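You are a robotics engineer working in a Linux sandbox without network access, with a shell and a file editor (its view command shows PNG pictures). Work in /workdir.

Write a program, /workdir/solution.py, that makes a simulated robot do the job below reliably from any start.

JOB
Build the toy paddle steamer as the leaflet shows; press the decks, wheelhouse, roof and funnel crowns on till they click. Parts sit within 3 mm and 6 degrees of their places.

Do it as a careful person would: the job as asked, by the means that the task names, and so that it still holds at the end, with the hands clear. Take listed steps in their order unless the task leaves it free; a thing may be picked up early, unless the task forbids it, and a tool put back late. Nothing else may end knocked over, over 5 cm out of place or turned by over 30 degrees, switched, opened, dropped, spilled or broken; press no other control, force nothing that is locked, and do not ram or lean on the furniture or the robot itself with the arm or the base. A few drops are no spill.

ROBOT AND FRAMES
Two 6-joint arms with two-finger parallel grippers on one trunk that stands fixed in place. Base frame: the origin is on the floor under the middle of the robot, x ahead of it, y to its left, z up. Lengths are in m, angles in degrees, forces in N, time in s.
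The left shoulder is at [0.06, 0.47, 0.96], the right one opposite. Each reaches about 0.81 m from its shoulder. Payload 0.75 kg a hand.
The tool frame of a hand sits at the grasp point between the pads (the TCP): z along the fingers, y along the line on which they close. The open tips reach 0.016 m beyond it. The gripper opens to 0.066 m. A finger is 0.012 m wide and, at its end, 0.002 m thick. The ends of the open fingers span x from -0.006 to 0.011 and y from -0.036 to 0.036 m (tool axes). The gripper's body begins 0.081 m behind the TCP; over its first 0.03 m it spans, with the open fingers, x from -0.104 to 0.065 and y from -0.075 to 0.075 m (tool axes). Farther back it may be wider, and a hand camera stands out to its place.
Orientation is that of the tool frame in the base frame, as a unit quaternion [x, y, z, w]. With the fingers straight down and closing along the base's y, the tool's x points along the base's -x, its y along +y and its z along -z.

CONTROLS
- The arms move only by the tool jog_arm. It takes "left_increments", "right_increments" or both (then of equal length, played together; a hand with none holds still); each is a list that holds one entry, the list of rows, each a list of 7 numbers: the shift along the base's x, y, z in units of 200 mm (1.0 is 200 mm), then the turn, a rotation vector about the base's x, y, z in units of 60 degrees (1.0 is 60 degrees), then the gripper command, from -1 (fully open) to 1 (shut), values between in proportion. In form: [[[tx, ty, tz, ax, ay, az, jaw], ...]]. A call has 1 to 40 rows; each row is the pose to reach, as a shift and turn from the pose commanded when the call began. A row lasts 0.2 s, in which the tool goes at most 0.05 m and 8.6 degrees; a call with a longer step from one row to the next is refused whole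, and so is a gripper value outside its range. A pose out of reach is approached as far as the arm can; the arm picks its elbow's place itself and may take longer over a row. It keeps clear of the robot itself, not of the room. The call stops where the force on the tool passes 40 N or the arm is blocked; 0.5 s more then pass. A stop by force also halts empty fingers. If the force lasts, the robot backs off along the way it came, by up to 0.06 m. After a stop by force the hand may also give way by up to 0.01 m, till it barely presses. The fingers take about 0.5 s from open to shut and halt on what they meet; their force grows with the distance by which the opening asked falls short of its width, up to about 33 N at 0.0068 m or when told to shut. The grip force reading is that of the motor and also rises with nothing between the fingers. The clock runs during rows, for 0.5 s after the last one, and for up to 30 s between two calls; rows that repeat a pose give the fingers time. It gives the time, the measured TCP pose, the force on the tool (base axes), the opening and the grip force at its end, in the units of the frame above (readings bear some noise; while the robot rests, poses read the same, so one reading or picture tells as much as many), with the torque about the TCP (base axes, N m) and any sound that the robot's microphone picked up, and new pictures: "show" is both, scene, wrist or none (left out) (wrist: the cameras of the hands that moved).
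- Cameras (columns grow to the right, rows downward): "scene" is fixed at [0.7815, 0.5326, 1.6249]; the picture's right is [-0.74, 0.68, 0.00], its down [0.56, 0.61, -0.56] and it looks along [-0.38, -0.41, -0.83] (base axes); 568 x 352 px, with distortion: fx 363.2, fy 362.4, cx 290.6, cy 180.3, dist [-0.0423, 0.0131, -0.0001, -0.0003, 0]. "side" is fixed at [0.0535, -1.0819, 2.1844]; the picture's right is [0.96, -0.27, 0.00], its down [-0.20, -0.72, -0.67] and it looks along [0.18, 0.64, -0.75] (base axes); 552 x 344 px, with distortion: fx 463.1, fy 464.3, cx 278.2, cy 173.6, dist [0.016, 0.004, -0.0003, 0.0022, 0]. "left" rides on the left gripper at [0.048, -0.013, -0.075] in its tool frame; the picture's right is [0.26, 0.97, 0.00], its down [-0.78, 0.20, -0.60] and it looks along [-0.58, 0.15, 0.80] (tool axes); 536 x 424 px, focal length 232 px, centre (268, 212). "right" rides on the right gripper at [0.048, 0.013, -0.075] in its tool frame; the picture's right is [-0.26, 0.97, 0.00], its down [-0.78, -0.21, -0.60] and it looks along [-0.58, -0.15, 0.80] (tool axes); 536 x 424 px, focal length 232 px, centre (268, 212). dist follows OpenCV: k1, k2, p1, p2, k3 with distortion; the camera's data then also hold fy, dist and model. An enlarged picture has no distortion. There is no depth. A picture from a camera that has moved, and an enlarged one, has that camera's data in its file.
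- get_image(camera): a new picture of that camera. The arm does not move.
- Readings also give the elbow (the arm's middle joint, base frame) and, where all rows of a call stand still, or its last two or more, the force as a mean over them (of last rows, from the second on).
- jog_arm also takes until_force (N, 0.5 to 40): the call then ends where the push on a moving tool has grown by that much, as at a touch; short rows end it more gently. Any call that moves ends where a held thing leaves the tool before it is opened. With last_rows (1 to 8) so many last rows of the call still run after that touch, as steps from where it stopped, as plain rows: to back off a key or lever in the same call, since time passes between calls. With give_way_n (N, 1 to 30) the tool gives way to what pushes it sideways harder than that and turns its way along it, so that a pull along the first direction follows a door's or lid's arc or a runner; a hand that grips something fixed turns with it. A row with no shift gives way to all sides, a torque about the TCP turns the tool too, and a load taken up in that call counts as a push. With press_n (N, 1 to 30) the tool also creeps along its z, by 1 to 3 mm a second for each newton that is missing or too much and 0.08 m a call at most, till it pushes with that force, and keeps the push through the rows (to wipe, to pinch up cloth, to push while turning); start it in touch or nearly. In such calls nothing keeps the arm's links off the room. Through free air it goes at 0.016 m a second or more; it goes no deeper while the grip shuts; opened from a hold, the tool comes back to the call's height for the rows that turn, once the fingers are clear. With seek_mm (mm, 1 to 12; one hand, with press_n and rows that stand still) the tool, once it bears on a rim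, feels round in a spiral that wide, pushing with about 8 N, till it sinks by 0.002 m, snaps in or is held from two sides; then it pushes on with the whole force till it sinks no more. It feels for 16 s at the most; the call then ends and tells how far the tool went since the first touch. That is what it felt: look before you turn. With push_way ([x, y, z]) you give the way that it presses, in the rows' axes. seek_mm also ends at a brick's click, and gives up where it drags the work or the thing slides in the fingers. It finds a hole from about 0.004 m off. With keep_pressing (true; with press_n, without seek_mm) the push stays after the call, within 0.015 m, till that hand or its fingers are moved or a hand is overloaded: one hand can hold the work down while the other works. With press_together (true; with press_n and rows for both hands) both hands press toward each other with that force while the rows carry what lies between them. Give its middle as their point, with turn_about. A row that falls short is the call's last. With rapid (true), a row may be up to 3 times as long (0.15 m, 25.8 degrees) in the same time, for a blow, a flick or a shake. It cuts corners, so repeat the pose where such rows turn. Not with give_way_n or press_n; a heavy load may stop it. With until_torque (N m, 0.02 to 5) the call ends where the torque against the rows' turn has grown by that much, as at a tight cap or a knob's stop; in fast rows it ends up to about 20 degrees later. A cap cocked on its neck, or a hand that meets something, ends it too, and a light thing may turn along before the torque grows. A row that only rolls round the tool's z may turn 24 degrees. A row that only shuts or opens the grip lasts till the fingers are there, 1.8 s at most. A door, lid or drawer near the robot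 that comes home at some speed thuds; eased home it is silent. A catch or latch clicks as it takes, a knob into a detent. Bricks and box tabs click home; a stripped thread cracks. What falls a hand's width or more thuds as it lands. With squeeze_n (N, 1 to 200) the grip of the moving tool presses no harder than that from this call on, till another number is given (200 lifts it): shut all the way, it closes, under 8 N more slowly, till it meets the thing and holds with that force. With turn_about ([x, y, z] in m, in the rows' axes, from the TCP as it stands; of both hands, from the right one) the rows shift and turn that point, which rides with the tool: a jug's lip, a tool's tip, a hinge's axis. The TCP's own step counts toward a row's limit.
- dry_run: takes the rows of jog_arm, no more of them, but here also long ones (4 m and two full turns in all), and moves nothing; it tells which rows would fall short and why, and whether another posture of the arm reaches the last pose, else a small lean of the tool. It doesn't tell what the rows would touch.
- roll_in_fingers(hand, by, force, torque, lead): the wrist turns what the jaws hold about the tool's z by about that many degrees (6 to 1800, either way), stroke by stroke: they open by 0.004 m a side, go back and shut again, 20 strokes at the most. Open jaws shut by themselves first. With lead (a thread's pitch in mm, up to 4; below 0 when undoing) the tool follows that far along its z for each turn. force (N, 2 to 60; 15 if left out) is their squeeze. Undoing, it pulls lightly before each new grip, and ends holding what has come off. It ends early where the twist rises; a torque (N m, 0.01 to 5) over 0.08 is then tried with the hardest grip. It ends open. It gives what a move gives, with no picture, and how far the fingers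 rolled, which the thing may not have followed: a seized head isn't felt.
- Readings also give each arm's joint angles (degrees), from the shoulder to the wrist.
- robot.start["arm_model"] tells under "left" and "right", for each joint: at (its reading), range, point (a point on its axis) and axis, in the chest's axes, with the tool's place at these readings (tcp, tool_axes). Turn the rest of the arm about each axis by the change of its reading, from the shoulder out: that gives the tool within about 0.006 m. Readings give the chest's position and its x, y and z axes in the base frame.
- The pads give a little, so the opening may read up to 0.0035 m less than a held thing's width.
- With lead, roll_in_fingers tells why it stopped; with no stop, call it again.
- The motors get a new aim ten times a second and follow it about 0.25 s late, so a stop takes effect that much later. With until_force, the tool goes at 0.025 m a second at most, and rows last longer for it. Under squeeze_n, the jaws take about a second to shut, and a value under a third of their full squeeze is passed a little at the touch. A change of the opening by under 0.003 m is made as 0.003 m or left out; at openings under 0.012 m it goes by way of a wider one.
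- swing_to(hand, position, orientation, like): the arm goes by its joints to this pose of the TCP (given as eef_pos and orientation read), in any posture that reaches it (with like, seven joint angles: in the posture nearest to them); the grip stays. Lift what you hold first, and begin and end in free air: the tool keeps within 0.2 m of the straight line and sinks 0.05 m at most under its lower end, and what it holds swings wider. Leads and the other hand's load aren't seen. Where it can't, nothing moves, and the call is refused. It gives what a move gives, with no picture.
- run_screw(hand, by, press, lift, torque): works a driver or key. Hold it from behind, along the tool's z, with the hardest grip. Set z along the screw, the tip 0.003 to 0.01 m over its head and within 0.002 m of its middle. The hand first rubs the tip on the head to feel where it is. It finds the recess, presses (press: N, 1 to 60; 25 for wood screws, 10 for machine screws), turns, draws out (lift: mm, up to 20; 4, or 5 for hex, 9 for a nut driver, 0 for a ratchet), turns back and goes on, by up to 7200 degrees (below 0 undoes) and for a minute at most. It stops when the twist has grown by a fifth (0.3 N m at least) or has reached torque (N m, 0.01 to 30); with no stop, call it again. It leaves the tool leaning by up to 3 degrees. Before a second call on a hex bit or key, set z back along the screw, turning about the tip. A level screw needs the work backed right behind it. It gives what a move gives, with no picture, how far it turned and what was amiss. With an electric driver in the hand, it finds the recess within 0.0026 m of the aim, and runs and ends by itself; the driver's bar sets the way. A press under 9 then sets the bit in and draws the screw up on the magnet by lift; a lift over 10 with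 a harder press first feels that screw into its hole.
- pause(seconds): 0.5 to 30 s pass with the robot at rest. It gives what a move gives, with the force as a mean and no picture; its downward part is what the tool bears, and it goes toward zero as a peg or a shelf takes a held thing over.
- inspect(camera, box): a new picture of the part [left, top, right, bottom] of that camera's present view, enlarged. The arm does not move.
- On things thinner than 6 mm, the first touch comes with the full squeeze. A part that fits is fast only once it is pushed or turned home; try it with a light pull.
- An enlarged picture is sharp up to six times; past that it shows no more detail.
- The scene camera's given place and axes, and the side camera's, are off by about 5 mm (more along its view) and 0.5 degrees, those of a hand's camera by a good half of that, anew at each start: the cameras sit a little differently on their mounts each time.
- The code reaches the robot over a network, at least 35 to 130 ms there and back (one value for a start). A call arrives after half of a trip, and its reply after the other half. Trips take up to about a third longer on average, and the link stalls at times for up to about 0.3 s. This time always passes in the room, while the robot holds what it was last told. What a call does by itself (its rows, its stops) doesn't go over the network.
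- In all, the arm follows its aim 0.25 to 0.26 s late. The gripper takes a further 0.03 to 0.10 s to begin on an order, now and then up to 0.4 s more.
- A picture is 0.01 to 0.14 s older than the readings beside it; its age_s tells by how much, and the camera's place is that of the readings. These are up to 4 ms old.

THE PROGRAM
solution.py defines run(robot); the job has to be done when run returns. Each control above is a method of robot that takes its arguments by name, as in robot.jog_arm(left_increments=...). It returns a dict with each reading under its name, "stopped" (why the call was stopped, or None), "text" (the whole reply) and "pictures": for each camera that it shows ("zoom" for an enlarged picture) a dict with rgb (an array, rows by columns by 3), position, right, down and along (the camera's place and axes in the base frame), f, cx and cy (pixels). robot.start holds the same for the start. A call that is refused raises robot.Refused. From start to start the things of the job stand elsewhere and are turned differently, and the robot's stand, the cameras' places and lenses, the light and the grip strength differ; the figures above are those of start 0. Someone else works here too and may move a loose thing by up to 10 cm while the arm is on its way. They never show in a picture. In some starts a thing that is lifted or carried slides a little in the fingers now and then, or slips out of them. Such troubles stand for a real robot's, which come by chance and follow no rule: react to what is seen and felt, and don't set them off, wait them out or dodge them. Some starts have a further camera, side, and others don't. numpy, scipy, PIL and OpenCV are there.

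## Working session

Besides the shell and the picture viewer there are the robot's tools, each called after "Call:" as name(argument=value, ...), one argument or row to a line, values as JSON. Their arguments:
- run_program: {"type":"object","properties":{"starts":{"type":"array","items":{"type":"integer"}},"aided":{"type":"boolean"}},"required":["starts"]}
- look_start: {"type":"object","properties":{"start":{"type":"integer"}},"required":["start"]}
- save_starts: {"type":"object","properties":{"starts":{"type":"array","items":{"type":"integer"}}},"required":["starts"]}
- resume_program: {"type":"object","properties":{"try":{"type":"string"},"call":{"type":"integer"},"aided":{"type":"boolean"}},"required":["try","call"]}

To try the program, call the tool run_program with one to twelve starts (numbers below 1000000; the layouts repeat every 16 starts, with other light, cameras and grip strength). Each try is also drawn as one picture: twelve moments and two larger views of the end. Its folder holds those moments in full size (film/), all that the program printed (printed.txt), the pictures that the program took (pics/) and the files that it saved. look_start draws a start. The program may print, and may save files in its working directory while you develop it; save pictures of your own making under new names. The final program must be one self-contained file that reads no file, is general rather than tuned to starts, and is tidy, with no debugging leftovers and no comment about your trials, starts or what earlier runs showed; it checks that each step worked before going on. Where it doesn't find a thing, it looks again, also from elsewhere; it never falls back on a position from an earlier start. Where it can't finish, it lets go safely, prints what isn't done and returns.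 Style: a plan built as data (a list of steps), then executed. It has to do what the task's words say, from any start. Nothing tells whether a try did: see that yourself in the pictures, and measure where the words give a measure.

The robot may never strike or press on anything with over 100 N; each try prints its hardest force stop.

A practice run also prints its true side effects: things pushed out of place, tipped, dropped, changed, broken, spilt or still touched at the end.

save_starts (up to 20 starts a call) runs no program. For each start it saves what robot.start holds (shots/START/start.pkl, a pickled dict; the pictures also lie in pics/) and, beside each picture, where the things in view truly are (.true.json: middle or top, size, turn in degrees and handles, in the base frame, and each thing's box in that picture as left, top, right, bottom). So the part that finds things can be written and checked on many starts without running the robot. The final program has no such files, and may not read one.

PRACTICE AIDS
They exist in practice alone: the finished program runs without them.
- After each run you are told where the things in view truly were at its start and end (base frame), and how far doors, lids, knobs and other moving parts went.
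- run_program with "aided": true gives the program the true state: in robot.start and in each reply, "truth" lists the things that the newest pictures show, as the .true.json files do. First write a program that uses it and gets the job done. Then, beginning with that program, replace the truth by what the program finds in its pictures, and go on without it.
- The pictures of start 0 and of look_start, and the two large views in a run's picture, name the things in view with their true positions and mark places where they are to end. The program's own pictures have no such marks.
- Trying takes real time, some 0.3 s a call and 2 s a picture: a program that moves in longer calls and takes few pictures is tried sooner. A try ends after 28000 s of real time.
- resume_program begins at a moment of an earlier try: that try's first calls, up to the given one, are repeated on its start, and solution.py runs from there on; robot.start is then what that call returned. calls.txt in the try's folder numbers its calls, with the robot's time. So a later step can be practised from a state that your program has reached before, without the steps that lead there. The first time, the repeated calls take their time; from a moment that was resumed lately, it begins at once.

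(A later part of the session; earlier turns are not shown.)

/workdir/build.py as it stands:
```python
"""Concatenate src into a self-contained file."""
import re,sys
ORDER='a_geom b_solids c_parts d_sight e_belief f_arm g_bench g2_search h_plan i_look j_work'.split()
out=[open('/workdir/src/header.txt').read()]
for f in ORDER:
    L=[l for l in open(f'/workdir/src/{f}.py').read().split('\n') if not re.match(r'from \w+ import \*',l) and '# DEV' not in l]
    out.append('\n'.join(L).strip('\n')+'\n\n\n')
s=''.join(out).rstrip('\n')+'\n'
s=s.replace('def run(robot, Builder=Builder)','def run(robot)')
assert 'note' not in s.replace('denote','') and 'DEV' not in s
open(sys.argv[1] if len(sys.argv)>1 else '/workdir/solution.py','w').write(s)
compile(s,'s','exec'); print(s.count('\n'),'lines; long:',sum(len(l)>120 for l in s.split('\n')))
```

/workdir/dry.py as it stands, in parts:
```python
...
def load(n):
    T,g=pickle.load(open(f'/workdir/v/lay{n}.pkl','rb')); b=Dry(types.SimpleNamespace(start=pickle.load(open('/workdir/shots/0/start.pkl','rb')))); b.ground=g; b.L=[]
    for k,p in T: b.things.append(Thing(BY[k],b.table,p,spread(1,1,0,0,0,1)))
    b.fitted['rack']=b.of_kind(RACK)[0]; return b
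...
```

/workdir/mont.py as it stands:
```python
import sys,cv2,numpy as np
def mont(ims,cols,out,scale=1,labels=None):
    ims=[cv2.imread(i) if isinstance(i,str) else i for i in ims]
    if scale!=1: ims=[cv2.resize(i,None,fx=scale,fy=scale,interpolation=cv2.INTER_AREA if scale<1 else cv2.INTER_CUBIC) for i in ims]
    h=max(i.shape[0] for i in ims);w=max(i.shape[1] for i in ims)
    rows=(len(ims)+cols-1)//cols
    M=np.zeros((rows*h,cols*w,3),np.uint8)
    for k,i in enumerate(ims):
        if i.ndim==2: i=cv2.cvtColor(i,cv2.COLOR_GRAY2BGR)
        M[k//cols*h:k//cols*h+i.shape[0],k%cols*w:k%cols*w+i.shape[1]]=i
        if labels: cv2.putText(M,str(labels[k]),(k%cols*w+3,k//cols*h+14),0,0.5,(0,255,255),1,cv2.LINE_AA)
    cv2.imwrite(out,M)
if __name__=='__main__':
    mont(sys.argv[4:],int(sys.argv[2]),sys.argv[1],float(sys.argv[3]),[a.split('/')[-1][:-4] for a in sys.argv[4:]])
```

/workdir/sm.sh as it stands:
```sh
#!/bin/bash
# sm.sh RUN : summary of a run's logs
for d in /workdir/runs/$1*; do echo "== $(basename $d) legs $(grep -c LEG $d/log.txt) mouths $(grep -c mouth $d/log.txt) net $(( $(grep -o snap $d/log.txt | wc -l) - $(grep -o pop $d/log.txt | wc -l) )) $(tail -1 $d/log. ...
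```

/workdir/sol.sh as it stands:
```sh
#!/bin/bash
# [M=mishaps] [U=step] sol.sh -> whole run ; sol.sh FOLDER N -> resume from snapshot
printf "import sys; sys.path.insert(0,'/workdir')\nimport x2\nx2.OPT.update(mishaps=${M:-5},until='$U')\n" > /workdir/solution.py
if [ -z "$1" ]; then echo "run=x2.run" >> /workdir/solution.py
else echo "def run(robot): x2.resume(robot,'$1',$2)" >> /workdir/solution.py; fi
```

View /workdir/v/a.png

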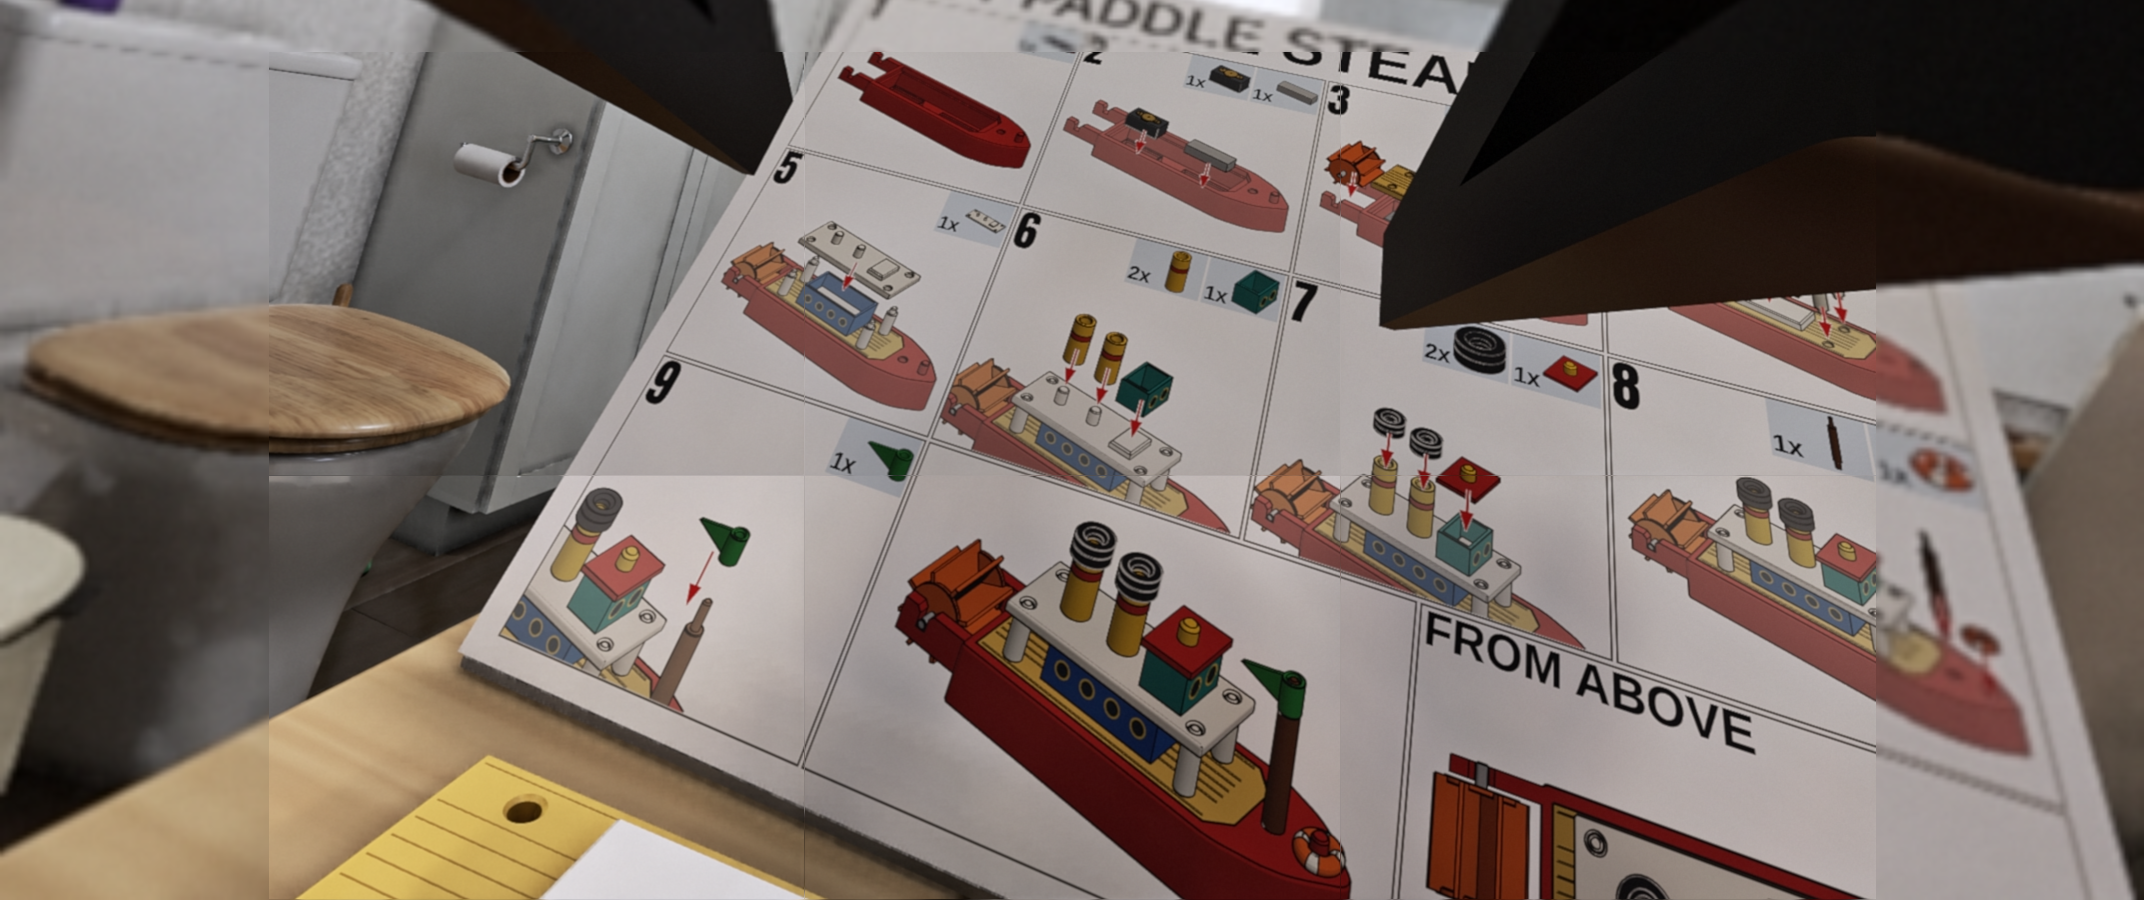

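```bash
cd /workdir && cat ims.py; grep -n "LEG wheelhouse" runs/066*/log.txt runs/065*/log.txt runs/064*/log.txt | cut -c1-150; python - <<'E'
import re,glob,json,cv2,numpy as np
from mont import mont
ims=[];labs=[]
for d in sorted(glob.glob('runs/066*')+glob.glob('runs/064*'))[:8]:
    l=[l for l in open(d+'/log.txt') if 'LEG wheelhouse' in l][0]
    xy=[float(v) for v in re.findall(r'\[([^\]]*)\]',l)[3].split()]
    P=np.array(xy+[0.755]); got=[]
    for j in sorted(glob.glob(d+'/pics/0[0-7]*_zoom.json')):
        c=json.load(open(j)); c=c.get('camera',c)
        R=np.array([c['right'],c['down'],c['along']]); q=R@(P-np.array(c['position']))
        if q[2]<.05: continue
        u,v=q[:2]/q[2]*c['f']+[c['cx'],c['cy']]; im=cv2.imread(j[:-4]+'png'); r=int(.035*c['f']/q[2])
        if r<u<im.shape[1]-r and r<v<im.shape[0]-r:
            w=np.array(c['position'])-P
            got.append((np.degrees(np.arctan2(w[1],w[0])),cv2.resize(im[int(v)-r:int(v)+r,int(u)-r:int(u)+r],(160,160),interpolation=cv2.INTER_CUBIC)))
    got=sorted(got,key=lambda g:g[0])[:6]
    for k in range(6):
        ims.append(got[k][1] if k<len(got) else np.zeros((160,160,3),np.uint8)); labs.append('%s %d'%(d[-3:],got[k][0]) if k<len(got) else '')
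mont(ims,12,'v/a.png',.8,labs)
E
```

```text
import sys,glob,cv2; from mont import mont
d=glob.glob(f'/workdir/runs/{sys.argv[1]}*')[-1] if sys.argv[1]!='rp' else '/workdir/rp'; N=sys.argv[2:]
mont([cv2.resize(cv2.imread(f'{d}/o/{n}.jpg'),(536,424),interpolation=cv2.INTER_AREA) for n in N],min(3,len(N)) if len(N)!=4 else 2,'/workdir/v/a.png',1,N)
runs/066_start120/log.txt:486:[538 626s] LEG wheelhouse -> wheelhouse right cost 5.6 tilt 5/5 skew 0 pinch [ 0.  0. 12.] spare [16. 16.] [ 0.5  -0.33]
runs/066_start123/log.txt:674:[652 763s] LEG wheelhouse -> wheelhouse right cost 8.8 tilt 15/15 skew 0 pinch [ 0.  0. 12.] spare [16. 16.] [ 0.49 -0.2
runs/066_start124/log.txt:623:[612 726s] LEG wheelhouse -> wheelhouse right cost 6.1 tilt 5/5 skew 0 pinch [ 0.  0. 12.] spare [16. 16.] [ 0.45 -0.33]
runs/066_start125/log.txt:492:[544 611s] LEG wheelhouse -> wheelhouse right cost 12.8 tilt 25/25 skew 0 pinch [ 0.  0. 12.] spare [16. 16.] [ 0.44 -0.
runs/066_start126/log.txt:554:[625 711s] LEG wheelhouse -> wheelhouse right cost 6.3 tilt 5/5 skew 0 pinch [ 0.  0. 12.] spare [16. 16.] [ 0.39 -0.43]
runs/065_start104/log.txt:790:[778 904s] LEG wheelhouse -> wheelhouse right cost 5.8 tilt 5/5 skew 0 pinch [ 0. -0. 12.] spare [16. 16.] [ 0.5  -0.33]
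runs/065_start111/log.txt:41:[67 46s] LEG wheelhouse -> table right cost 6.3 tilt 5/5 skew 0 pinch [ 0.  0. 12.] spare [16. 16.] [ 0.41 -0.16] [ 0.37 
runs/065_start111/log.txt:523:[571 627s] LEG wheelhouse -> wheelhouse right cost 5.6 tilt 5/5 skew 0 pinch [ 0.  0. 12.] spare [16. 16.] [ 0.37 -0.22]
runs/065_start117/log.txt:481:[549 646s] LEG wheelhouse -> wheelhouse right cost 5.3 tilt 5/5 skew 0 pinch [ 0.  0. 12.] spare [16. 16.] [ 0.33 -0.31]
runs/065_start119/log.txt:540:[584 662s] LEG wheelhouse -> wheelhouse right cost 6.0 tilt 5/5 skew 0 pinch [ 0. -0. 12.] spare [16. 16.] [ 0.43 -0.23]
runs/064_start102/log.txt:541:[594 716s] LEG wheelhouse -> wheelhouse right cost 5.3 tilt 5/5 skew 0 pinch [ 0.  0. 12.] spare [16. 16.] [ 0.4 -0.3] [
runs/064_start105/log.txt:596:[595 665s] LEG wheelhouse -> wheelhouse right cost 18.5 tilt 25/25 skew 5 pinch [ 0.  0. 12.] spare [17. 16.] [ 0.63 -0.
runs/064_start107/log.txt:617:[685 750s] LEG wheelhouse -> wheelhouse right cost 8.7 tilt 15/15 skew 0 pinch [ 0. -0. 12.] spare [16. 16.] [ 0.49 -0.2
runs/064_start107/log.txt:691:[788 853s] LEG wheelhouse -> wheelhouse left cost 7.2 tilt 5/5 skew 0 pinch [ 0. -0. 12.] spare [16. 16.] [0.38 0.05] [0
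runs/064_start113/log.txt:560:[614 685s] LEG wheelhouse -> wheelhouse right cost 5.5 tilt 5/5 skew 0 pinch [ 0.  0. 12.] spare [16. 16.] [ 0.27 -0.27]
runs/064_start115/log.txt:555:[605 650s] LEG wheelhouse -> wheelhouse right cost 5.9 tilt 5/5 skew 0 pinch [ 0.  0. 12.] spare [16. 16.] [ 0.41 -0.52]
```

View /workdir/v/a.png

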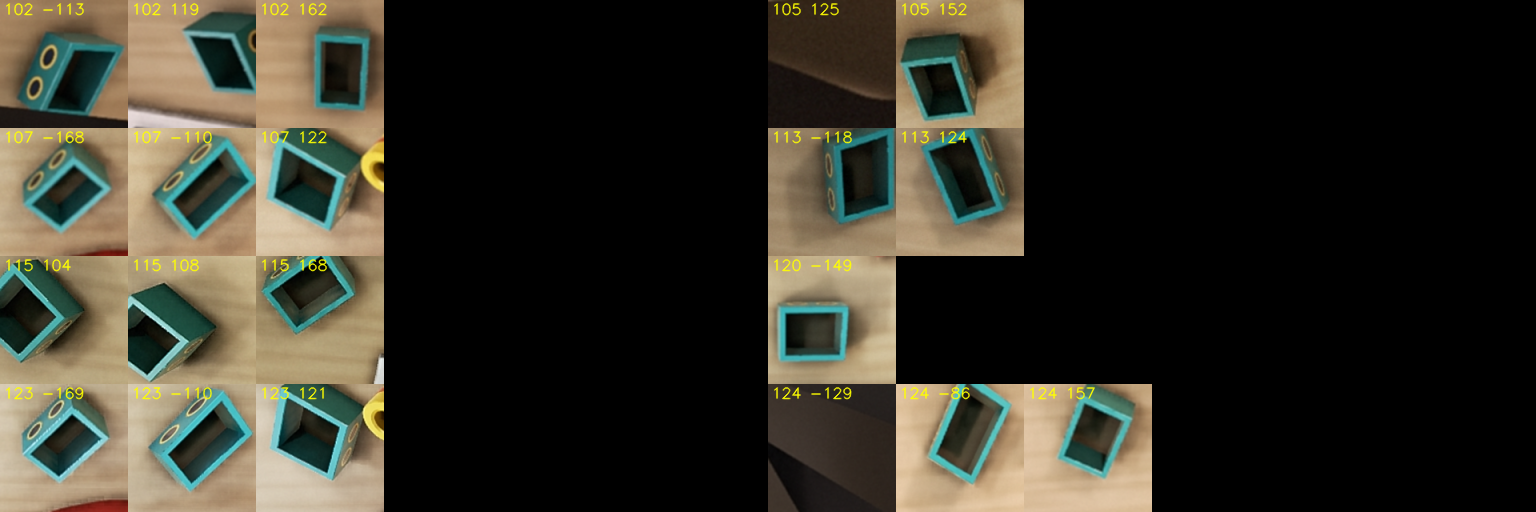

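```bash
cd /workdir && M=8 ./sol.sh
```

```text
(no output)
```

Call:
run_program(
  starts=[167,16,129,130,131],
)

```text
start 167: the program ran to its end; ended at 924 s after 786 calls; force stops 0; side effects: none; picture: runs/071_start167/film.png
truly, at the start (base frame, m): boat hull middle [0.467, 0.041, 0.759], turned -91.0 degrees; ballast bar middle [0.54, 0.149, 0.742], turned 88.0 degrees; clockwork motor middle [0.31, 0.111, 0.745], turned -151.0 degrees; paddle wheel middle [0.37, -0.023, 0.759], turned -74.0 degrees; deck pillar middle [0.421, 0.4, 0.755], turned -17.0 degrees; deck pillar middle [0.395, 0.156, 0.755], turned -79.0 degrees; deck pillar middle [0.256, 0.369, 0.755], turned 18.0 degrees; deck pillar middle [0.554, 0.069, 0.755], turned 136.0 degrees; boat funnel middle [0.364, 0.045, 0.757], turned 171.0 degrees; boat funnel middle [0.555, 0.006, 0.757], turned 166.0 degrees; boat saloon middle [0.442, 0.327, 0.748], turned -88.0 degrees; boat mast middle [0.372, 0.383, 0.786], turned -90.0 degrees; boat flag middle [0.294, 0.368, 0.744], turned 72.0 degrees; life ring middle [0.373, 0.253, 0.764], turned -90.0 degrees; main deck middle [0.514, 0.385, 0.744], turned 98.0 degrees; funnel crown middle [0.553, -0.429, 0.742], turned -112.0 degrees
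truly, at the end (base frame, m): boat hull middle [0.373, 0.022, 0.759], turned -130.0 degrees; ballast bar middle [0.353, -0.003, 0.746], turned 50.0 degrees; clockwork motor middle [0.41, 0.064, 0.749], turned -130.0 degrees; paddle wheel middle [0.455, 0.116, 0.763], turned 50.0 degrees; deck pillar middle [0.404, 0.087, 0.784], turned 18.0 degrees; deck pillar middle [0.433, 0.062, 0.784], turned 54.0 degrees; deck pillar middle [0.356, -0.028, 0.784], turned 69.0 degrees; deck pillar middle [0.328, -0.003, 0.784], turned 170.0 degrees; boat funnel middle [0.404, 0.057, 0.827], turned 176.0 degrees; boat funnel middle [0.382, 0.032, 0.827], turned -129.0 degrees; boat saloon middle [0.38, 0.029, 0.784], turned 50.0 degrees; boat mast middle [0.314, -0.049, 0.804], turned -10.0 degrees; boat flag middle [0.323, -0.039, 0.842], turned -131.0 degrees; life ring middle [0.297, -0.068, 0.775], turned -57.0 degrees; main deck middle [0.377, 0.025, 0.772], turned -130.0 degrees; funnel crown middle [0.404, 0.057, 0.848], turned -148.0 degrees
All 19 parts are fitted.
6 of 6 joints have clicked home.

start 16: the program ran to its end; ended at 1097 s after 956 calls; force stops 0; side effects: none; picture: runs/071_start16/film.png
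truly, at the start (base frame, m): boat hull middle [0.538, 0.081, 0.758], turned -77.0 degrees; ballast bar middle [0.361, 0.073, 0.741], turned -16.0 degrees; clockwork motor middle [0.51, -0.158, 0.744], turned -48.0 degrees; paddle wheel middle [0.44, -0.033, 0.757], turned -90.0 degrees; deck pillar middle [0.345, 0.429, 0.754], turned 120.0 degrees; deck pillar middle [0.462, 0.254, 0.754], turned 57.0 degrees; deck pillar middle [0.443, 0.111, 0.754], turned -154.0 degrees; deck pillar middle [0.598, 0.236, 0.754], turned 9.0 degrees; boat funnel middle [0.627, -0.248, 0.756], turned 98.0 degrees; boat funnel middle [0.681, -0.279, 0.756], turned 62.0 degrees; boat saloon middle [0.414, 0.438, 0.746], turned 103.0 degrees; boat mast middle [0.362, 0.385, 0.785], turned -76.0 degrees; boat flag middle [0.265, 0.329, 0.743], turned 170.0 degrees; life ring middle [0.393, 0.259, 0.763], turned -76.0 degrees; main deck middle [0.498, 0.397, 0.742], turned -77.0 degrees; funnel crown middle [0.574, -0.352, 0.74], turned -2.0 degrees
truly, at the end (base frame, m): boat hull middle [0.427, 0.011, 0.758], turned 78.0 degrees; ballast bar middle [0.434, 0.043, 0.745], turned -102.0 degrees; clockwork motor middle [0.416, -0.044, 0.748], turned 78.0 degrees; paddle wheel middle [0.403, -0.11, 0.761], turned -102.0 degrees; deck pillar middle [0.418, 0.063, 0.783], turned 141.0 degrees; deck pillar middle [0.394, -0.052, 0.783], turned 106.0 degrees; deck pillar middle [0.456, 0.055, 0.783], turned -60.0 degrees; boat funnel middle [0.417, -0.035, 0.824], turned 129.0 degrees; boat funnel middle [0.424, -0.002, 0.824], turned 114.0 degrees; boat saloon middle [0.425, 0.002, 0.782], turned 78.0 degrees; boat mast middle [0.446, 0.101, 0.803], turned 141.0 degrees; boat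 flag middle [0.443, 0.088, 0.841], turned 78.0 degrees; life ring middle [0.451, 0.127, 0.774], turned 126.0 degrees; main deck middle [0.426, 0.006, 0.77], turned 78.0 degrees; funnel crown middle [0.424, -0.002, 0.846], turned 53.0 degrees; funnel crown middle [0.417, -0.035, 0.846], turned 103.0 degrees
All 19 parts are fitted.
6 of 6 joints have clicked home.

start 129: the program ran to its end; ended at 998 s after 837 calls; force stops 0; side effects: none; picture: runs/071_start129/film.png
truly, at the start (base frame, m): boat hull middle [0.476, -0.125, 0.765], turned -100.0 degrees; ballast bar middle [0.374, -0.049, 0.748], turned -48.0 degrees; clockwork motor middle [0.318, 0.03, 0.751], turned 87.0 degrees; paddle wheel middle [0.369, -0.126, 0.765], turned -79.0 degrees; deck pillar middle [0.351, -0.051, 0.761], turned -43.0 degrees; deck pillar middle [0.356, 0.303, 0.761], turned -118.0 degrees; deck pillar middle [0.536, 0.265, 0.761], turned -122.0 degrees; deck pillar middle [0.371, 0.055, 0.761], turned -163.0 degrees; boat funnel middle [0.552, -0.094, 0.763], turned -173.0 degrees; boat funnel middle [0.324, -0.476, 0.763], turned 19.0 degrees; boat saloon middle [0.505, 0.191, 0.754], turned -104.0 degrees; boat mast middle [0.442, 0.245, 0.792], turned -100.0 degrees; boat flag middle [0.611, 0.2, 0.758], turned 121.0 degrees; life ring middle [0.421, 0.117, 0.77], turned -100.0 degrees; main deck middle [0.566, 0.148, 0.749], turned -100.0 degrees; funnel crown middle [0.221, -0.464, 0.747], turned -136.0 degrees
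truly, at the end (base frame, m): boat hull middle [0.41, -0.071, 0.765], turned -105.0 degrees; ballast bar middle [0.401, -0.102, 0.752], turned 76.0 degrees; clockwork motor middle [0.424, -0.017, 0.755], turned 75.0 degrees; paddle wheel middle [0.443, 0.049, 0.768], turned -105.0 degrees; deck pillar middle [0.409, 0.001, 0.79], turned -27.0 degrees; deck pillar middle [0.379, -0.113, 0.79], turned -125.0 degrees; deck pillar middle [0.415, -0.123, 0.79], turned -163.0 degrees; boat funnel middle [0.413, -0.058, 0.832], turned -145.0 degrees; boat funnel middle [0.422, -0.025, 0.832], turned -174.0 degrees; boat saloon middle [0.412, -0.061, 0.79], turned 75.0 degrees; boat mast middle [0.386, -0.16, 0.81], turned -59.0 degrees; boat flag middle [0.39, -0.147, 0.848], turned -106.0 degrees; life ring middle [0.38, -0.185, 0.781], turned 143.0 degrees; main deck middle [0.411, -0.066, 0.778], turned -105.0 degrees; funnel crown middle [0.413, -0.058, 0.854], turned 130.0 degrees; funnel crown middle [0.422, -0.025, 0.854], turned 65.0 degrees
All 19 parts are fitted.
6 of 6 joints have clicked home.

start 130: the program ran to its end; ended at 897 s after 819 calls; force stops 0; side effects: none; picture: runs/071_start130/film.png
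truly, at the start (base frame, m): boat hull middle [0.529, -0.032, 0.761], turned -96.0 degrees; ballast bar middle [0.375, 0.019, 0.744], turned -12.0 degrees; clockwork motor middle [0.37, 0.13, 0.747], turned -159.0 degrees; paddle wheel middle [0.406, -0.094, 0.761], turned -95.0 degrees; deck pillar middle [0.283, 0.054, 0.757], turned 145.0 degrees; deck pillar middle [0.507, 0.136, 0.757], turned 114.0 degrees; deck pillar middle [0.246, 0.324, 0.757], turned -16.0 degrees; deck pillar middle [0.386, 0.042, 0.757], turned -80.0 degrees; boat funnel middle [0.372, -0.268, 0.759], turned 180.0 degrees; boat funnel middle [0.397, -0.157, 0.759], turned -133.0 degrees; boat saloon middle [0.436, 0.202, 0.75], turned -88.0 degrees; boat mast middle [0.343, 0.326, 0.788], turned -83.0 degrees; boat flag middle [0.511, 0.296, 0.757], turned 91.0 degrees; life ring middle [0.358, 0.197, 0.766], turned -83.0 degrees; main deck middle [0.521, 0.253, 0.745], turned -78.0 degrees; funnel crown middle [0.594, -0.445, 0.743], turned 138.0 degrees
truly, at the end (base frame, m): boat hull middle [0.401, -0.054, 0.761], turned 148.0 degrees; ballast bar middle [0.374, -0.038, 0.748], turned 148.0 degrees; clockwork motor middle [0.449, -0.084, 0.751], turned -31.0 degrees; paddle wheel middle [0.507, -0.119, 0.764], turned 149.0 degrees; deck pillar middle [0.35, -0.045, 0.786], turned 101.0 degrees; deck pillar middle [0.369, -0.012, 0.786], turned 62.0 degrees; boat funnel middle [0.412, -0.061, 0.828], turned 20.0 degrees; boat funnel middle [0.441, -0.079, 0.828], turned -79.0 degrees; boat saloon middle [0.41, -0.06, 0.786], turned -31.0 degrees; boat mast middle [0.323, -0.006, 0.806], turned 120.0 degrees; boat flag middle [0.334, -0.013, 0.844], turned 149.0 degrees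; life ring middle [0.3, 0.007, 0.777], turned 137.0 degrees; main deck middle [0.406, -0.057, 0.774], turned 149.0 degrees; funnel crown middle [0.412, -0.061, 0.85], turned -170.0 degrees; funnel crown middle [0.441, -0.079, 0.85], turned 168.0 degrees; upper deck middle [0.41, -0.06, 0.809], turned 148.0 degrees
All 19 parts are fitted.
6 of 6 joints have clicked home.

start 131: the program ran to its end; ended at 1041 s after 906 calls; force stops 0; side effects: none; picture: runs/071_start131/film.png
truly, at the start (base frame, m): boat hull middle [0.499, -0.125, 0.761], turned -102.0 degrees; ballast bar middle [0.37, -0.213, 0.744], turned -28.0 degrees; clockwork motor middle [0.352, -0.321, 0.747], turned -143.0 degrees; paddle wheel middle [0.415, -0.093, 0.76], turned -101.0 degrees; deck pillar middle [0.375, 0.063, 0.757], turned -162.0 degrees; deck pillar middle [0.539, 0.031, 0.757], turned -23.0 degrees; deck pillar middle [0.42, 0.053, 0.757], turned 65.0 degrees; deck pillar middle [0.303, -0.05, 0.757], turned 124.0 degrees; boat funnel middle [0.361, -0.032, 0.759], turned 154.0 degrees; boat funnel middle [0.408, -0.16, 0.759], turned 12.0 degrees; boat saloon middle [0.521, 0.153, 0.749], turned 81.0 degrees; boat mast middle [0.472, 0.256, 0.788], turned -108.0 degrees; boat flag middle [0.584, 0.034, 0.746], turned -158.0 degrees; life ring middle [0.432, 0.133, 0.766], turned -108.0 degrees; main deck middle [0.603, 0.149, 0.745], turned -94.0 degrees; funnel crown middle [0.43, -0.383, 0.743], turned 64.0 degrees
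truly, at the end (base frame, m): boat hull middle [0.413, -0.064, 0.761], turned 138.0 degrees; ballast bar middle [0.389, -0.043, 0.748], turned -41.0 degrees; clockwork motor middle [0.454, -0.101, 0.751], turned 139.0 degrees; paddle wheel middle [0.506, -0.146, 0.764], turned -42.0 degrees; deck pillar middle [0.477, -0.096, 0.786], turned 123.0 degrees; deck pillar middle [0.389, -0.017, 0.786], turned -44.0 degrees; deck pillar middle [0.363, -0.046, 0.786], turned 62.0 degrees; boat funnel middle [0.422, -0.073, 0.828], turned -162.0 degrees; boat funnel middle [0.448, -0.095, 0.828], turned -10.0 degrees; boat saloon middle [0.42, -0.07, 0.785], turned 138.0 degrees; boat mast middle [0.344, -0.003, 0.806], turned -96.0 degrees; boat flag middle [0.353, -0.011, 0.844], turned 139.0 degrees; life ring middle [0.325, 0.015, 0.777], turned -117.0 degrees; main deck middle [0.416, -0.067, 0.773], turned 138.0 degrees; funnel crown middle [0.448, -0.095, 0.85], turned -103.0 degrees; funnel crown middle [0.422, -0.073, 0.85], turned -11.0 degrees
All 19 parts are fitted.
6 of 6 joints have clicked home.
```

```bash
cd /workdir; ./sm.sh 071 10 | cut -c1-160
```

```text
== 071_start129 legs 26 mouths 25 net 6 [836 995s] PLACED flag flag [0.4 0.3 1.5] [ 0.3  0.4 -1. ]
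[69 87s] MISHAP the roof is not where it was
[90 102s] hunt []
== 071_start130 legs 24 mouths 24 net 6 [818 893s] PLACED flag flag [0.3 0.4 1.8] [-0.2  0.4 -0.2]
== 071_start131 legs 25 mouths 26 net 6 [905 1037s] PLACED flag flag [0.6 0.  0.9] [-0.   0.2  0.6]
[235 283s] MISHAP stopped in row 4 (right hand): the held thing left the tool; the commanded pose is now the measured one
[257 299s] hunt []
== 071_start16 legs 25 mouths 28 net 6 [955 1093s] PLACED flag flag [0.2 0.3 1.5] [-0.3  0.  -0.2]
== 071_start167 legs 22 mouths 22 net 6 [785 918s] PLACED flag flag [-0.6  0.1  0.9] [-0.1  0.2 -0.9]
```

Call:
run_program(
  starts=[134,135,136,137,148],
)

```text
start 134: the program ran to its end; ended at 907 s after 811 calls; force stops 0; side effects: none; picture: runs/072_start134/film.png
truly, at the start (base frame, m): boat hull middle [0.505, -0.033, 0.771], turned -93.0 degrees; ballast bar middle [0.343, 0.03, 0.754], turned -1.0 degrees; clockwork motor middle [0.411, 0.085, 0.757], turned 177.0 degrees; paddle wheel middle [0.371, -0.048, 0.77], turned -93.0 degrees; deck pillar middle [0.309, 0.094, 0.767], turned -60.0 degrees; deck pillar middle [0.586, 0.125, 0.767], turned 124.0 degrees; deck pillar middle [0.442, 0.121, 0.767], turned -71.0 degrees; deck pillar middle [0.349, 0.008, 0.767], turned 13.0 degrees; boat funnel middle [0.337, -0.351, 0.769], turned -38.0 degrees; boat funnel middle [0.281, -0.218, 0.769], turned -68.0 degrees; boat saloon middle [0.48, 0.217, 0.76], turned -84.0 degrees; boat mast middle [0.395, 0.282, 0.798], turned -103.0 degrees; boat flag middle [0.553, 0.276, 0.773], turned -7.0 degrees; life ring middle [0.366, 0.155, 0.776], turned -103.0 degrees; main deck middle [0.573, 0.289, 0.755], turned -97.0 degrees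; funnel crown middle [0.432, 0.027, 0.753], turned -63.0 degrees
truly, at the end (base frame, m): boat hull middle [0.401, -0.087, 0.771], turned 159.0 degrees; ballast bar middle [0.371, -0.076, 0.758], turned -21.0 degrees; clockwork motor middle [0.453, -0.107, 0.761], turned -20.0 degrees; paddle wheel middle [0.517, -0.129, 0.774], turned 159.0 degrees; deck pillar middle [0.472, -0.094, 0.796], turned -126.0 degrees; deck pillar middle [0.362, -0.052, 0.796], turned 103.0 degrees; deck pillar middle [0.349, -0.088, 0.796], turned -14.0 degrees; deck pillar middle [0.459, -0.129, 0.796], turned -48.0 degrees; boat funnel middle [0.413, -0.092, 0.838], turned 81.0 degrees; boat funnel middle [0.445, -0.104, 0.838], turned 55.0 degrees; boat saloon middle [0.411, -0.091, 0.796], turned 159.0 degrees; boat mast middle [0.315, -0.055, 0.816], turned -32.0 degrees; boat flag middle [0.327, -0.059, 0.854], turned 160.0 degrees; life ring middle [0.291, -0.046, 0.787], turned 5.0 degrees; main deck middle [0.406, -0.089, 0.783], turned 159.0 degrees; funnel crown middle [0.413, -0.092, 0.86], turned -119.0 degrees
All 19 parts are fitted.
6 of 6 joints have clicked home.

start 135: the program ran to its end; ended at 845 s after 751 calls; force stops 0; side effects: none; picture: runs/072_start135/film.png
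truly, at the start (base frame, m): boat hull middle [0.467, 0.041, 0.755], turned -91.0 degrees; ballast bar middle [0.54, 0.149, 0.738], turned 88.0 degrees; clockwork motor middle [0.31, 0.111, 0.741], turned -151.0 degrees; paddle wheel middle [0.37, -0.023, 0.755], turned -74.0 degrees; deck pillar middle [0.421, 0.4, 0.751], turned -17.0 degrees; deck pillar middle [0.395, 0.156, 0.751], turned -79.0 degrees; deck pillar middle [0.256, 0.369, 0.751], turned 18.0 degrees; deck pillar middle [0.554, 0.069, 0.751], turned 136.0 degrees; boat funnel middle [0.364, 0.045, 0.753], turned 171.0 degrees; boat funnel middle [0.555, 0.006, 0.753], turned 166.0 degrees; boat saloon middle [0.442, 0.327, 0.744], turned -88.0 degrees; boat mast middle [0.372, 0.383, 0.782], turned -90.0 degrees; boat flag middle [0.294, 0.368, 0.74], turned 72.0 degrees; life ring middle [0.373, 0.253, 0.76], turned -90.0 degrees; main deck middle [0.514, 0.385, 0.74], turned 98.0 degrees; funnel crown middle [0.553, -0.429, 0.738], turned -112.0 degrees
truly, at the end (base frame, m): boat hull middle [0.372, 0.016, 0.755], turned -141.0 degrees; ballast bar middle [0.347, -0.004, 0.742], turned 39.0 degrees; clockwork motor middle [0.416, 0.051, 0.745], turned 39.0 degrees; paddle wheel middle [0.468, 0.095, 0.759], turned 39.0 degrees; deck pillar middle [0.414, 0.074, 0.78], turned 147.0 degrees; deck pillar middle [0.438, 0.044, 0.78], turned -108.0 degrees; deck pillar middle [0.346, -0.029, 0.78], turned 96.0 degrees; deck pillar middle [0.323, 0.0, 0.78], turned 165.0 degrees; boat funnel middle [0.409, 0.045, 0.823], turned 169.0 degrees; boat funnel middle [0.383, 0.024, 0.823], turned -144.0 degrees; boat saloon middle [0.38, 0.023, 0.78], turned 39.0 degrees; boat mast middle [0.301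, -0.042, 0.8], turned 103.0 degrees; boat flag middle [0.31, -0.034, 0.838], turned -141.0 degrees; life ring middle [0.28, -0.058, 0.771], turned 75.0 degrees; main deck middle [0.376, 0.019, 0.768], turned -141.0 degrees; funnel crown middle [0.409, 0.045, 0.844], turned -135.0 degrees
All 19 parts are fitted.
6 of 6 joints have clicked home.

start 136: the program ran to its end; ended at 956 s after 807 calls; force stops 0; side effects: none; picture: runs/072_start136/film.png
truly, at the start (base frame, m): boat hull middle [0.503, -0.08, 0.766], turned -85.0 degrees; ballast bar middle [0.339, 0.041, 0.749], turned 92.0 degrees; clockwork motor middle [0.365, -0.225, 0.752], turned 170.0 degrees; paddle wheel middle [0.398, -0.07, 0.765], turned -71.0 degrees; deck pillar middle [0.325, 0.316, 0.762], turned 150.0 degrees; deck pillar middle [0.464, 0.113, 0.762], turned -101.0 degrees; deck pillar middle [0.304, 0.096, 0.762], turned 12.0 degrees; deck pillar middle [0.38, 0.074, 0.762], turned 89.0 degrees; boat funnel middle [0.44, -0.378, 0.764], turned -77.0 degrees; boat funnel middle [0.376, -0.166, 0.764], turned 161.0 degrees; boat saloon middle [0.463, 0.282, 0.754], turned 87.0 degrees; boat mast middle [0.406, 0.287, 0.793], turned -90.0 degrees; boat flag middle [0.578, 0.078, 0.751], turned -72.0 degrees; life ring middle [0.407, 0.157, 0.771], turned -90.0 degrees; main deck middle [0.542, 0.22, 0.75], turned -96.0 degrees; funnel crown middle [0.372, -0.34, 0.748], turned 56.0 degrees
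truly, at the end (base frame, m): boat hull middle [0.388, -0.039, 0.766], turned 140.0 degrees; ballast bar middle [0.364, -0.019, 0.753], turned -40.0 degrees; clockwork motor middle [0.431, -0.075, 0.756], turned -40.0 degrees; paddle wheel middle [0.483, -0.119, 0.769], turned -40.0 degrees; deck pillar middle [0.363, 0.007, 0.791], turned -20.0 degrees; deck pillar middle [0.339, -0.022, 0.791], turned -111.0 degrees; deck pillar middle [0.429, -0.098, 0.791], turned 54.0 degrees; deck pillar middle [0.453, -0.069, 0.791], turned -12.0 degrees; boat funnel middle [0.398, -0.047, 0.833], turned -103.0 degrees; boat funnel middle [0.424, -0.069, 0.833], turned 39.0 degrees; boat saloon middle [0.396, -0.045, 0.791], turned -40.0 degrees; boat mast middle [0.318, 0.021, 0.811], turned 129.0 degrees; boat flag middle [0.327, 0.013, 0.849], turned 140.0 degrees; life ring middle [0.297, 0.037, 0.782], turned -130.0 degrees; main deck middle [0.392, -0.042, 0.778], turned 140.0 degrees; funnel crown middle [0.424, -0.069, 0.855], turned -9.0 degrees
All 19 parts are fitted.
6 of 6 joints have clicked home.

start 137: the program ran to its end; ended at 852 s after 762 calls; force stops 0; side effects: none; picture: runs/072_start137/film.png
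truly, at the start (base frame, m): boat hull middle [0.526, 0.036, 0.769], turned -85.0 degrees; ballast bar middle [0.32, 0.118, 0.752], turned -167.0 degrees; clockwork motor middle [0.425, 0.035, 0.755], turned -54.0 degrees; paddle wheel middle [0.429, -0.058, 0.769], turned -87.0 degrees; deck pillar middle [0.37, 0.358, 0.765], turned -51.0 degrees; deck pillar middle [0.277, 0.079, 0.765], turned 103.0 degrees; deck pillar middle [0.261, 0.11, 0.765], turned -58.0 degrees; deck pillar middle [0.275, 0.393, 0.765], turned 82.0 degrees; boat funnel middle [0.63, -0.341, 0.767], turned 44.0 degrees; boat funnel middle [0.343, -0.057, 0.767], turned -31.0 degrees; boat saloon middle [0.389, 0.301, 0.758], turned -76.0 degrees; boat mast middle [0.302, 0.354, 0.796], turned -73.0 degrees; boat flag middle [0.412, 0.324, 0.75], turned -52.0 degrees; life ring middle [0.339, 0.229, 0.774], turned -73.0 degrees; main deck middle [0.462, 0.335, 0.754], turned 115.0 degrees; funnel crown middle [0.42, -0.243, 0.752], turned 66.0 degrees
truly, at the end (base frame, m): boat hull middle [0.384, 0.038, 0.769], turned 40.0 degrees; ballast bar middle [0.409, 0.059, 0.756], turned 40.0 degrees; clockwork motor middle [0.341, 0.002, 0.76], turned -139.0 degrees; paddle wheel middle [0.289, -0.041, 0.773], turned -140.0 degrees; deck pillar middle [0.319, 0.008, 0.794], turned -88.0 degrees; deck pillar middle [0.409, 0.084, 0.794], turned 150.0 degrees; deck pillar middle [0.434, 0.055, 0.794], turned 178.0 degrees; boat funnel middle [0.374, 0.029, 0.837], turned 143.0 degrees; boat funnel middle [0.348, 0.008, 0.837], turned -92.0 degrees; boat saloon middle [0.376, 0.032, 0.794], turned -140.0 degrees; boat mast middle [0.454, 0.097, 0.814], turned 50.0 degrees; boat flag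 middle [0.444, 0.089, 0.852], turned 41.0 degrees; life ring middle [0.474, 0.114, 0.785], turned 89.0 degrees; main deck middle [0.38, 0.035, 0.782], turned 40.0 degrees; funnel crown middle [0.374, 0.029, 0.858], turned 2.0 degrees; funnel crown middle [0.348, 0.008, 0.858], turned 4.0 degrees
All 19 parts are fitted.
6 of 6 joints have clicked home.

start 148: the program ran to its end; ended at 1108 s after 957 calls; force stops 0; side effects: none; picture: runs/072_start148/film.png
truly, at the start (base frame, m): boat hull middle [0.482, 0.016, 0.758], turned -100.0 degrees; ballast bar middle [0.332, 0.173, 0.741], turned -124.0 degrees; clockwork motor middle [0.335, 0.368, 0.744], turned -32.0 degrees; paddle wheel middle [0.34, 0.015, 0.757], turned -98.0 degrees; deck pillar middle [0.309, 0.286, 0.754], turned 171.0 degrees; deck pillar middle [0.423, 0.161, 0.754], turned -148.0 degrees; deck pillar middle [0.342, 0.114, 0.754], turned 26.0 degrees; deck pillar middle [0.37, 0.07, 0.754], turned -110.0 degrees; boat funnel middle [0.503, -0.165, 0.756], turned 164.0 degrees; boat funnel middle [0.449, -0.174, 0.756], turned 77.0 degrees; boat saloon middle [0.394, 0.422, 0.746], turned 172.0 degrees; boat mast middle [0.471, 0.345, 0.785], turned -94.0 degrees; boat flag middle [0.62, 0.285, 0.74], turned 93.0 degrees; life ring middle [0.463, 0.215, 0.763], turned -94.0 degrees; main deck middle [0.556, 0.26, 0.742], turned -99.0 degrees; funnel crown middle [0.269, -0.325, 0.74], turned -143.0 degrees
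truly, at the end (base frame, m): boat hull middle [0.376, 0.021, 0.758], turned 27.0 degrees; ballast bar middle [0.406, 0.035, 0.745], turned -153.0 degrees; paddle wheel middle [0.266, -0.035, 0.761], turned -154.0 degrees; deck pillar middle [0.429, 0.025, 0.783], turned -49.0 degrees; deck pillar middle [0.412, 0.059, 0.783], turned -48.0 degrees; boat funnel middle [0.365, 0.014, 0.825], turned -161.0 degrees; boat funnel middle [0.335, -0.001, 0.825], turned 106.0 degrees; boat saloon middle [0.368, 0.016, 0.783], turned -153.0 degrees; boat mast middle [0.459, 0.062, 0.803], turned -28.0 degrees; boat flag middle [0.447, 0.056, 0.841], turned 26.0 degrees; life ring middle [0.482, 0.073, 0.774], turned 7.0 degrees; main deck middle [0.372, 0.018, 0.77], turned 27.0 degrees; funnel crown middle [0.365, 0.014, 0.847], turned 93.0 degrees; funnel crown middle [0.335, -0.001, 0.847], turned -139.0 degrees; upper deck middle [0.367, 0.016, 0.806], turned 27.0 degrees; wheelhouse roof middle [0.399, 0.032, 0.831], turned -153.0 degrees
All 19 parts are fitted.
6 of 6 joints have clicked home.
```

```bash
cd /workdir; ./sm.sh 072 10 | cut -c1-160
```

```text
== 072_start134 legs 24 mouths 24 net 6 [810 901s] PLACED flag flag [ 0.  -0.1  0.4] [0.1 0.3 0.2]
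== 072_start135 legs 22 mouths 22 net 6 [750 840s] PLACED flag flag [-0.5  0.2  1. ] [-0.3 -0.2 -0.3]
== 072_start136 legs 24 mouths 23 net 6 [806 952s] PLACED flag flag [0.7 0.  1. ] [-0.3  0.1  0.4]
[436 538s] MISHAP the upper deck is not where it was
[457 552s] hunt []
== 072_start137 legs 22 mouths 22 net 6 [761 847s] PLACED flag flag [ 0.2  0.1 -0.3] [ 0.5 -0.3  0. ]
== 072_start148 legs 25 mouths 30 net 6 [956 1104s] PLACED flag flag [-0.2 -0.2  0.7] [ 0.2 -0.6 -0.4]
[857 972s] MISHAP the flag is not where it was
[878 986s] hunt []
```

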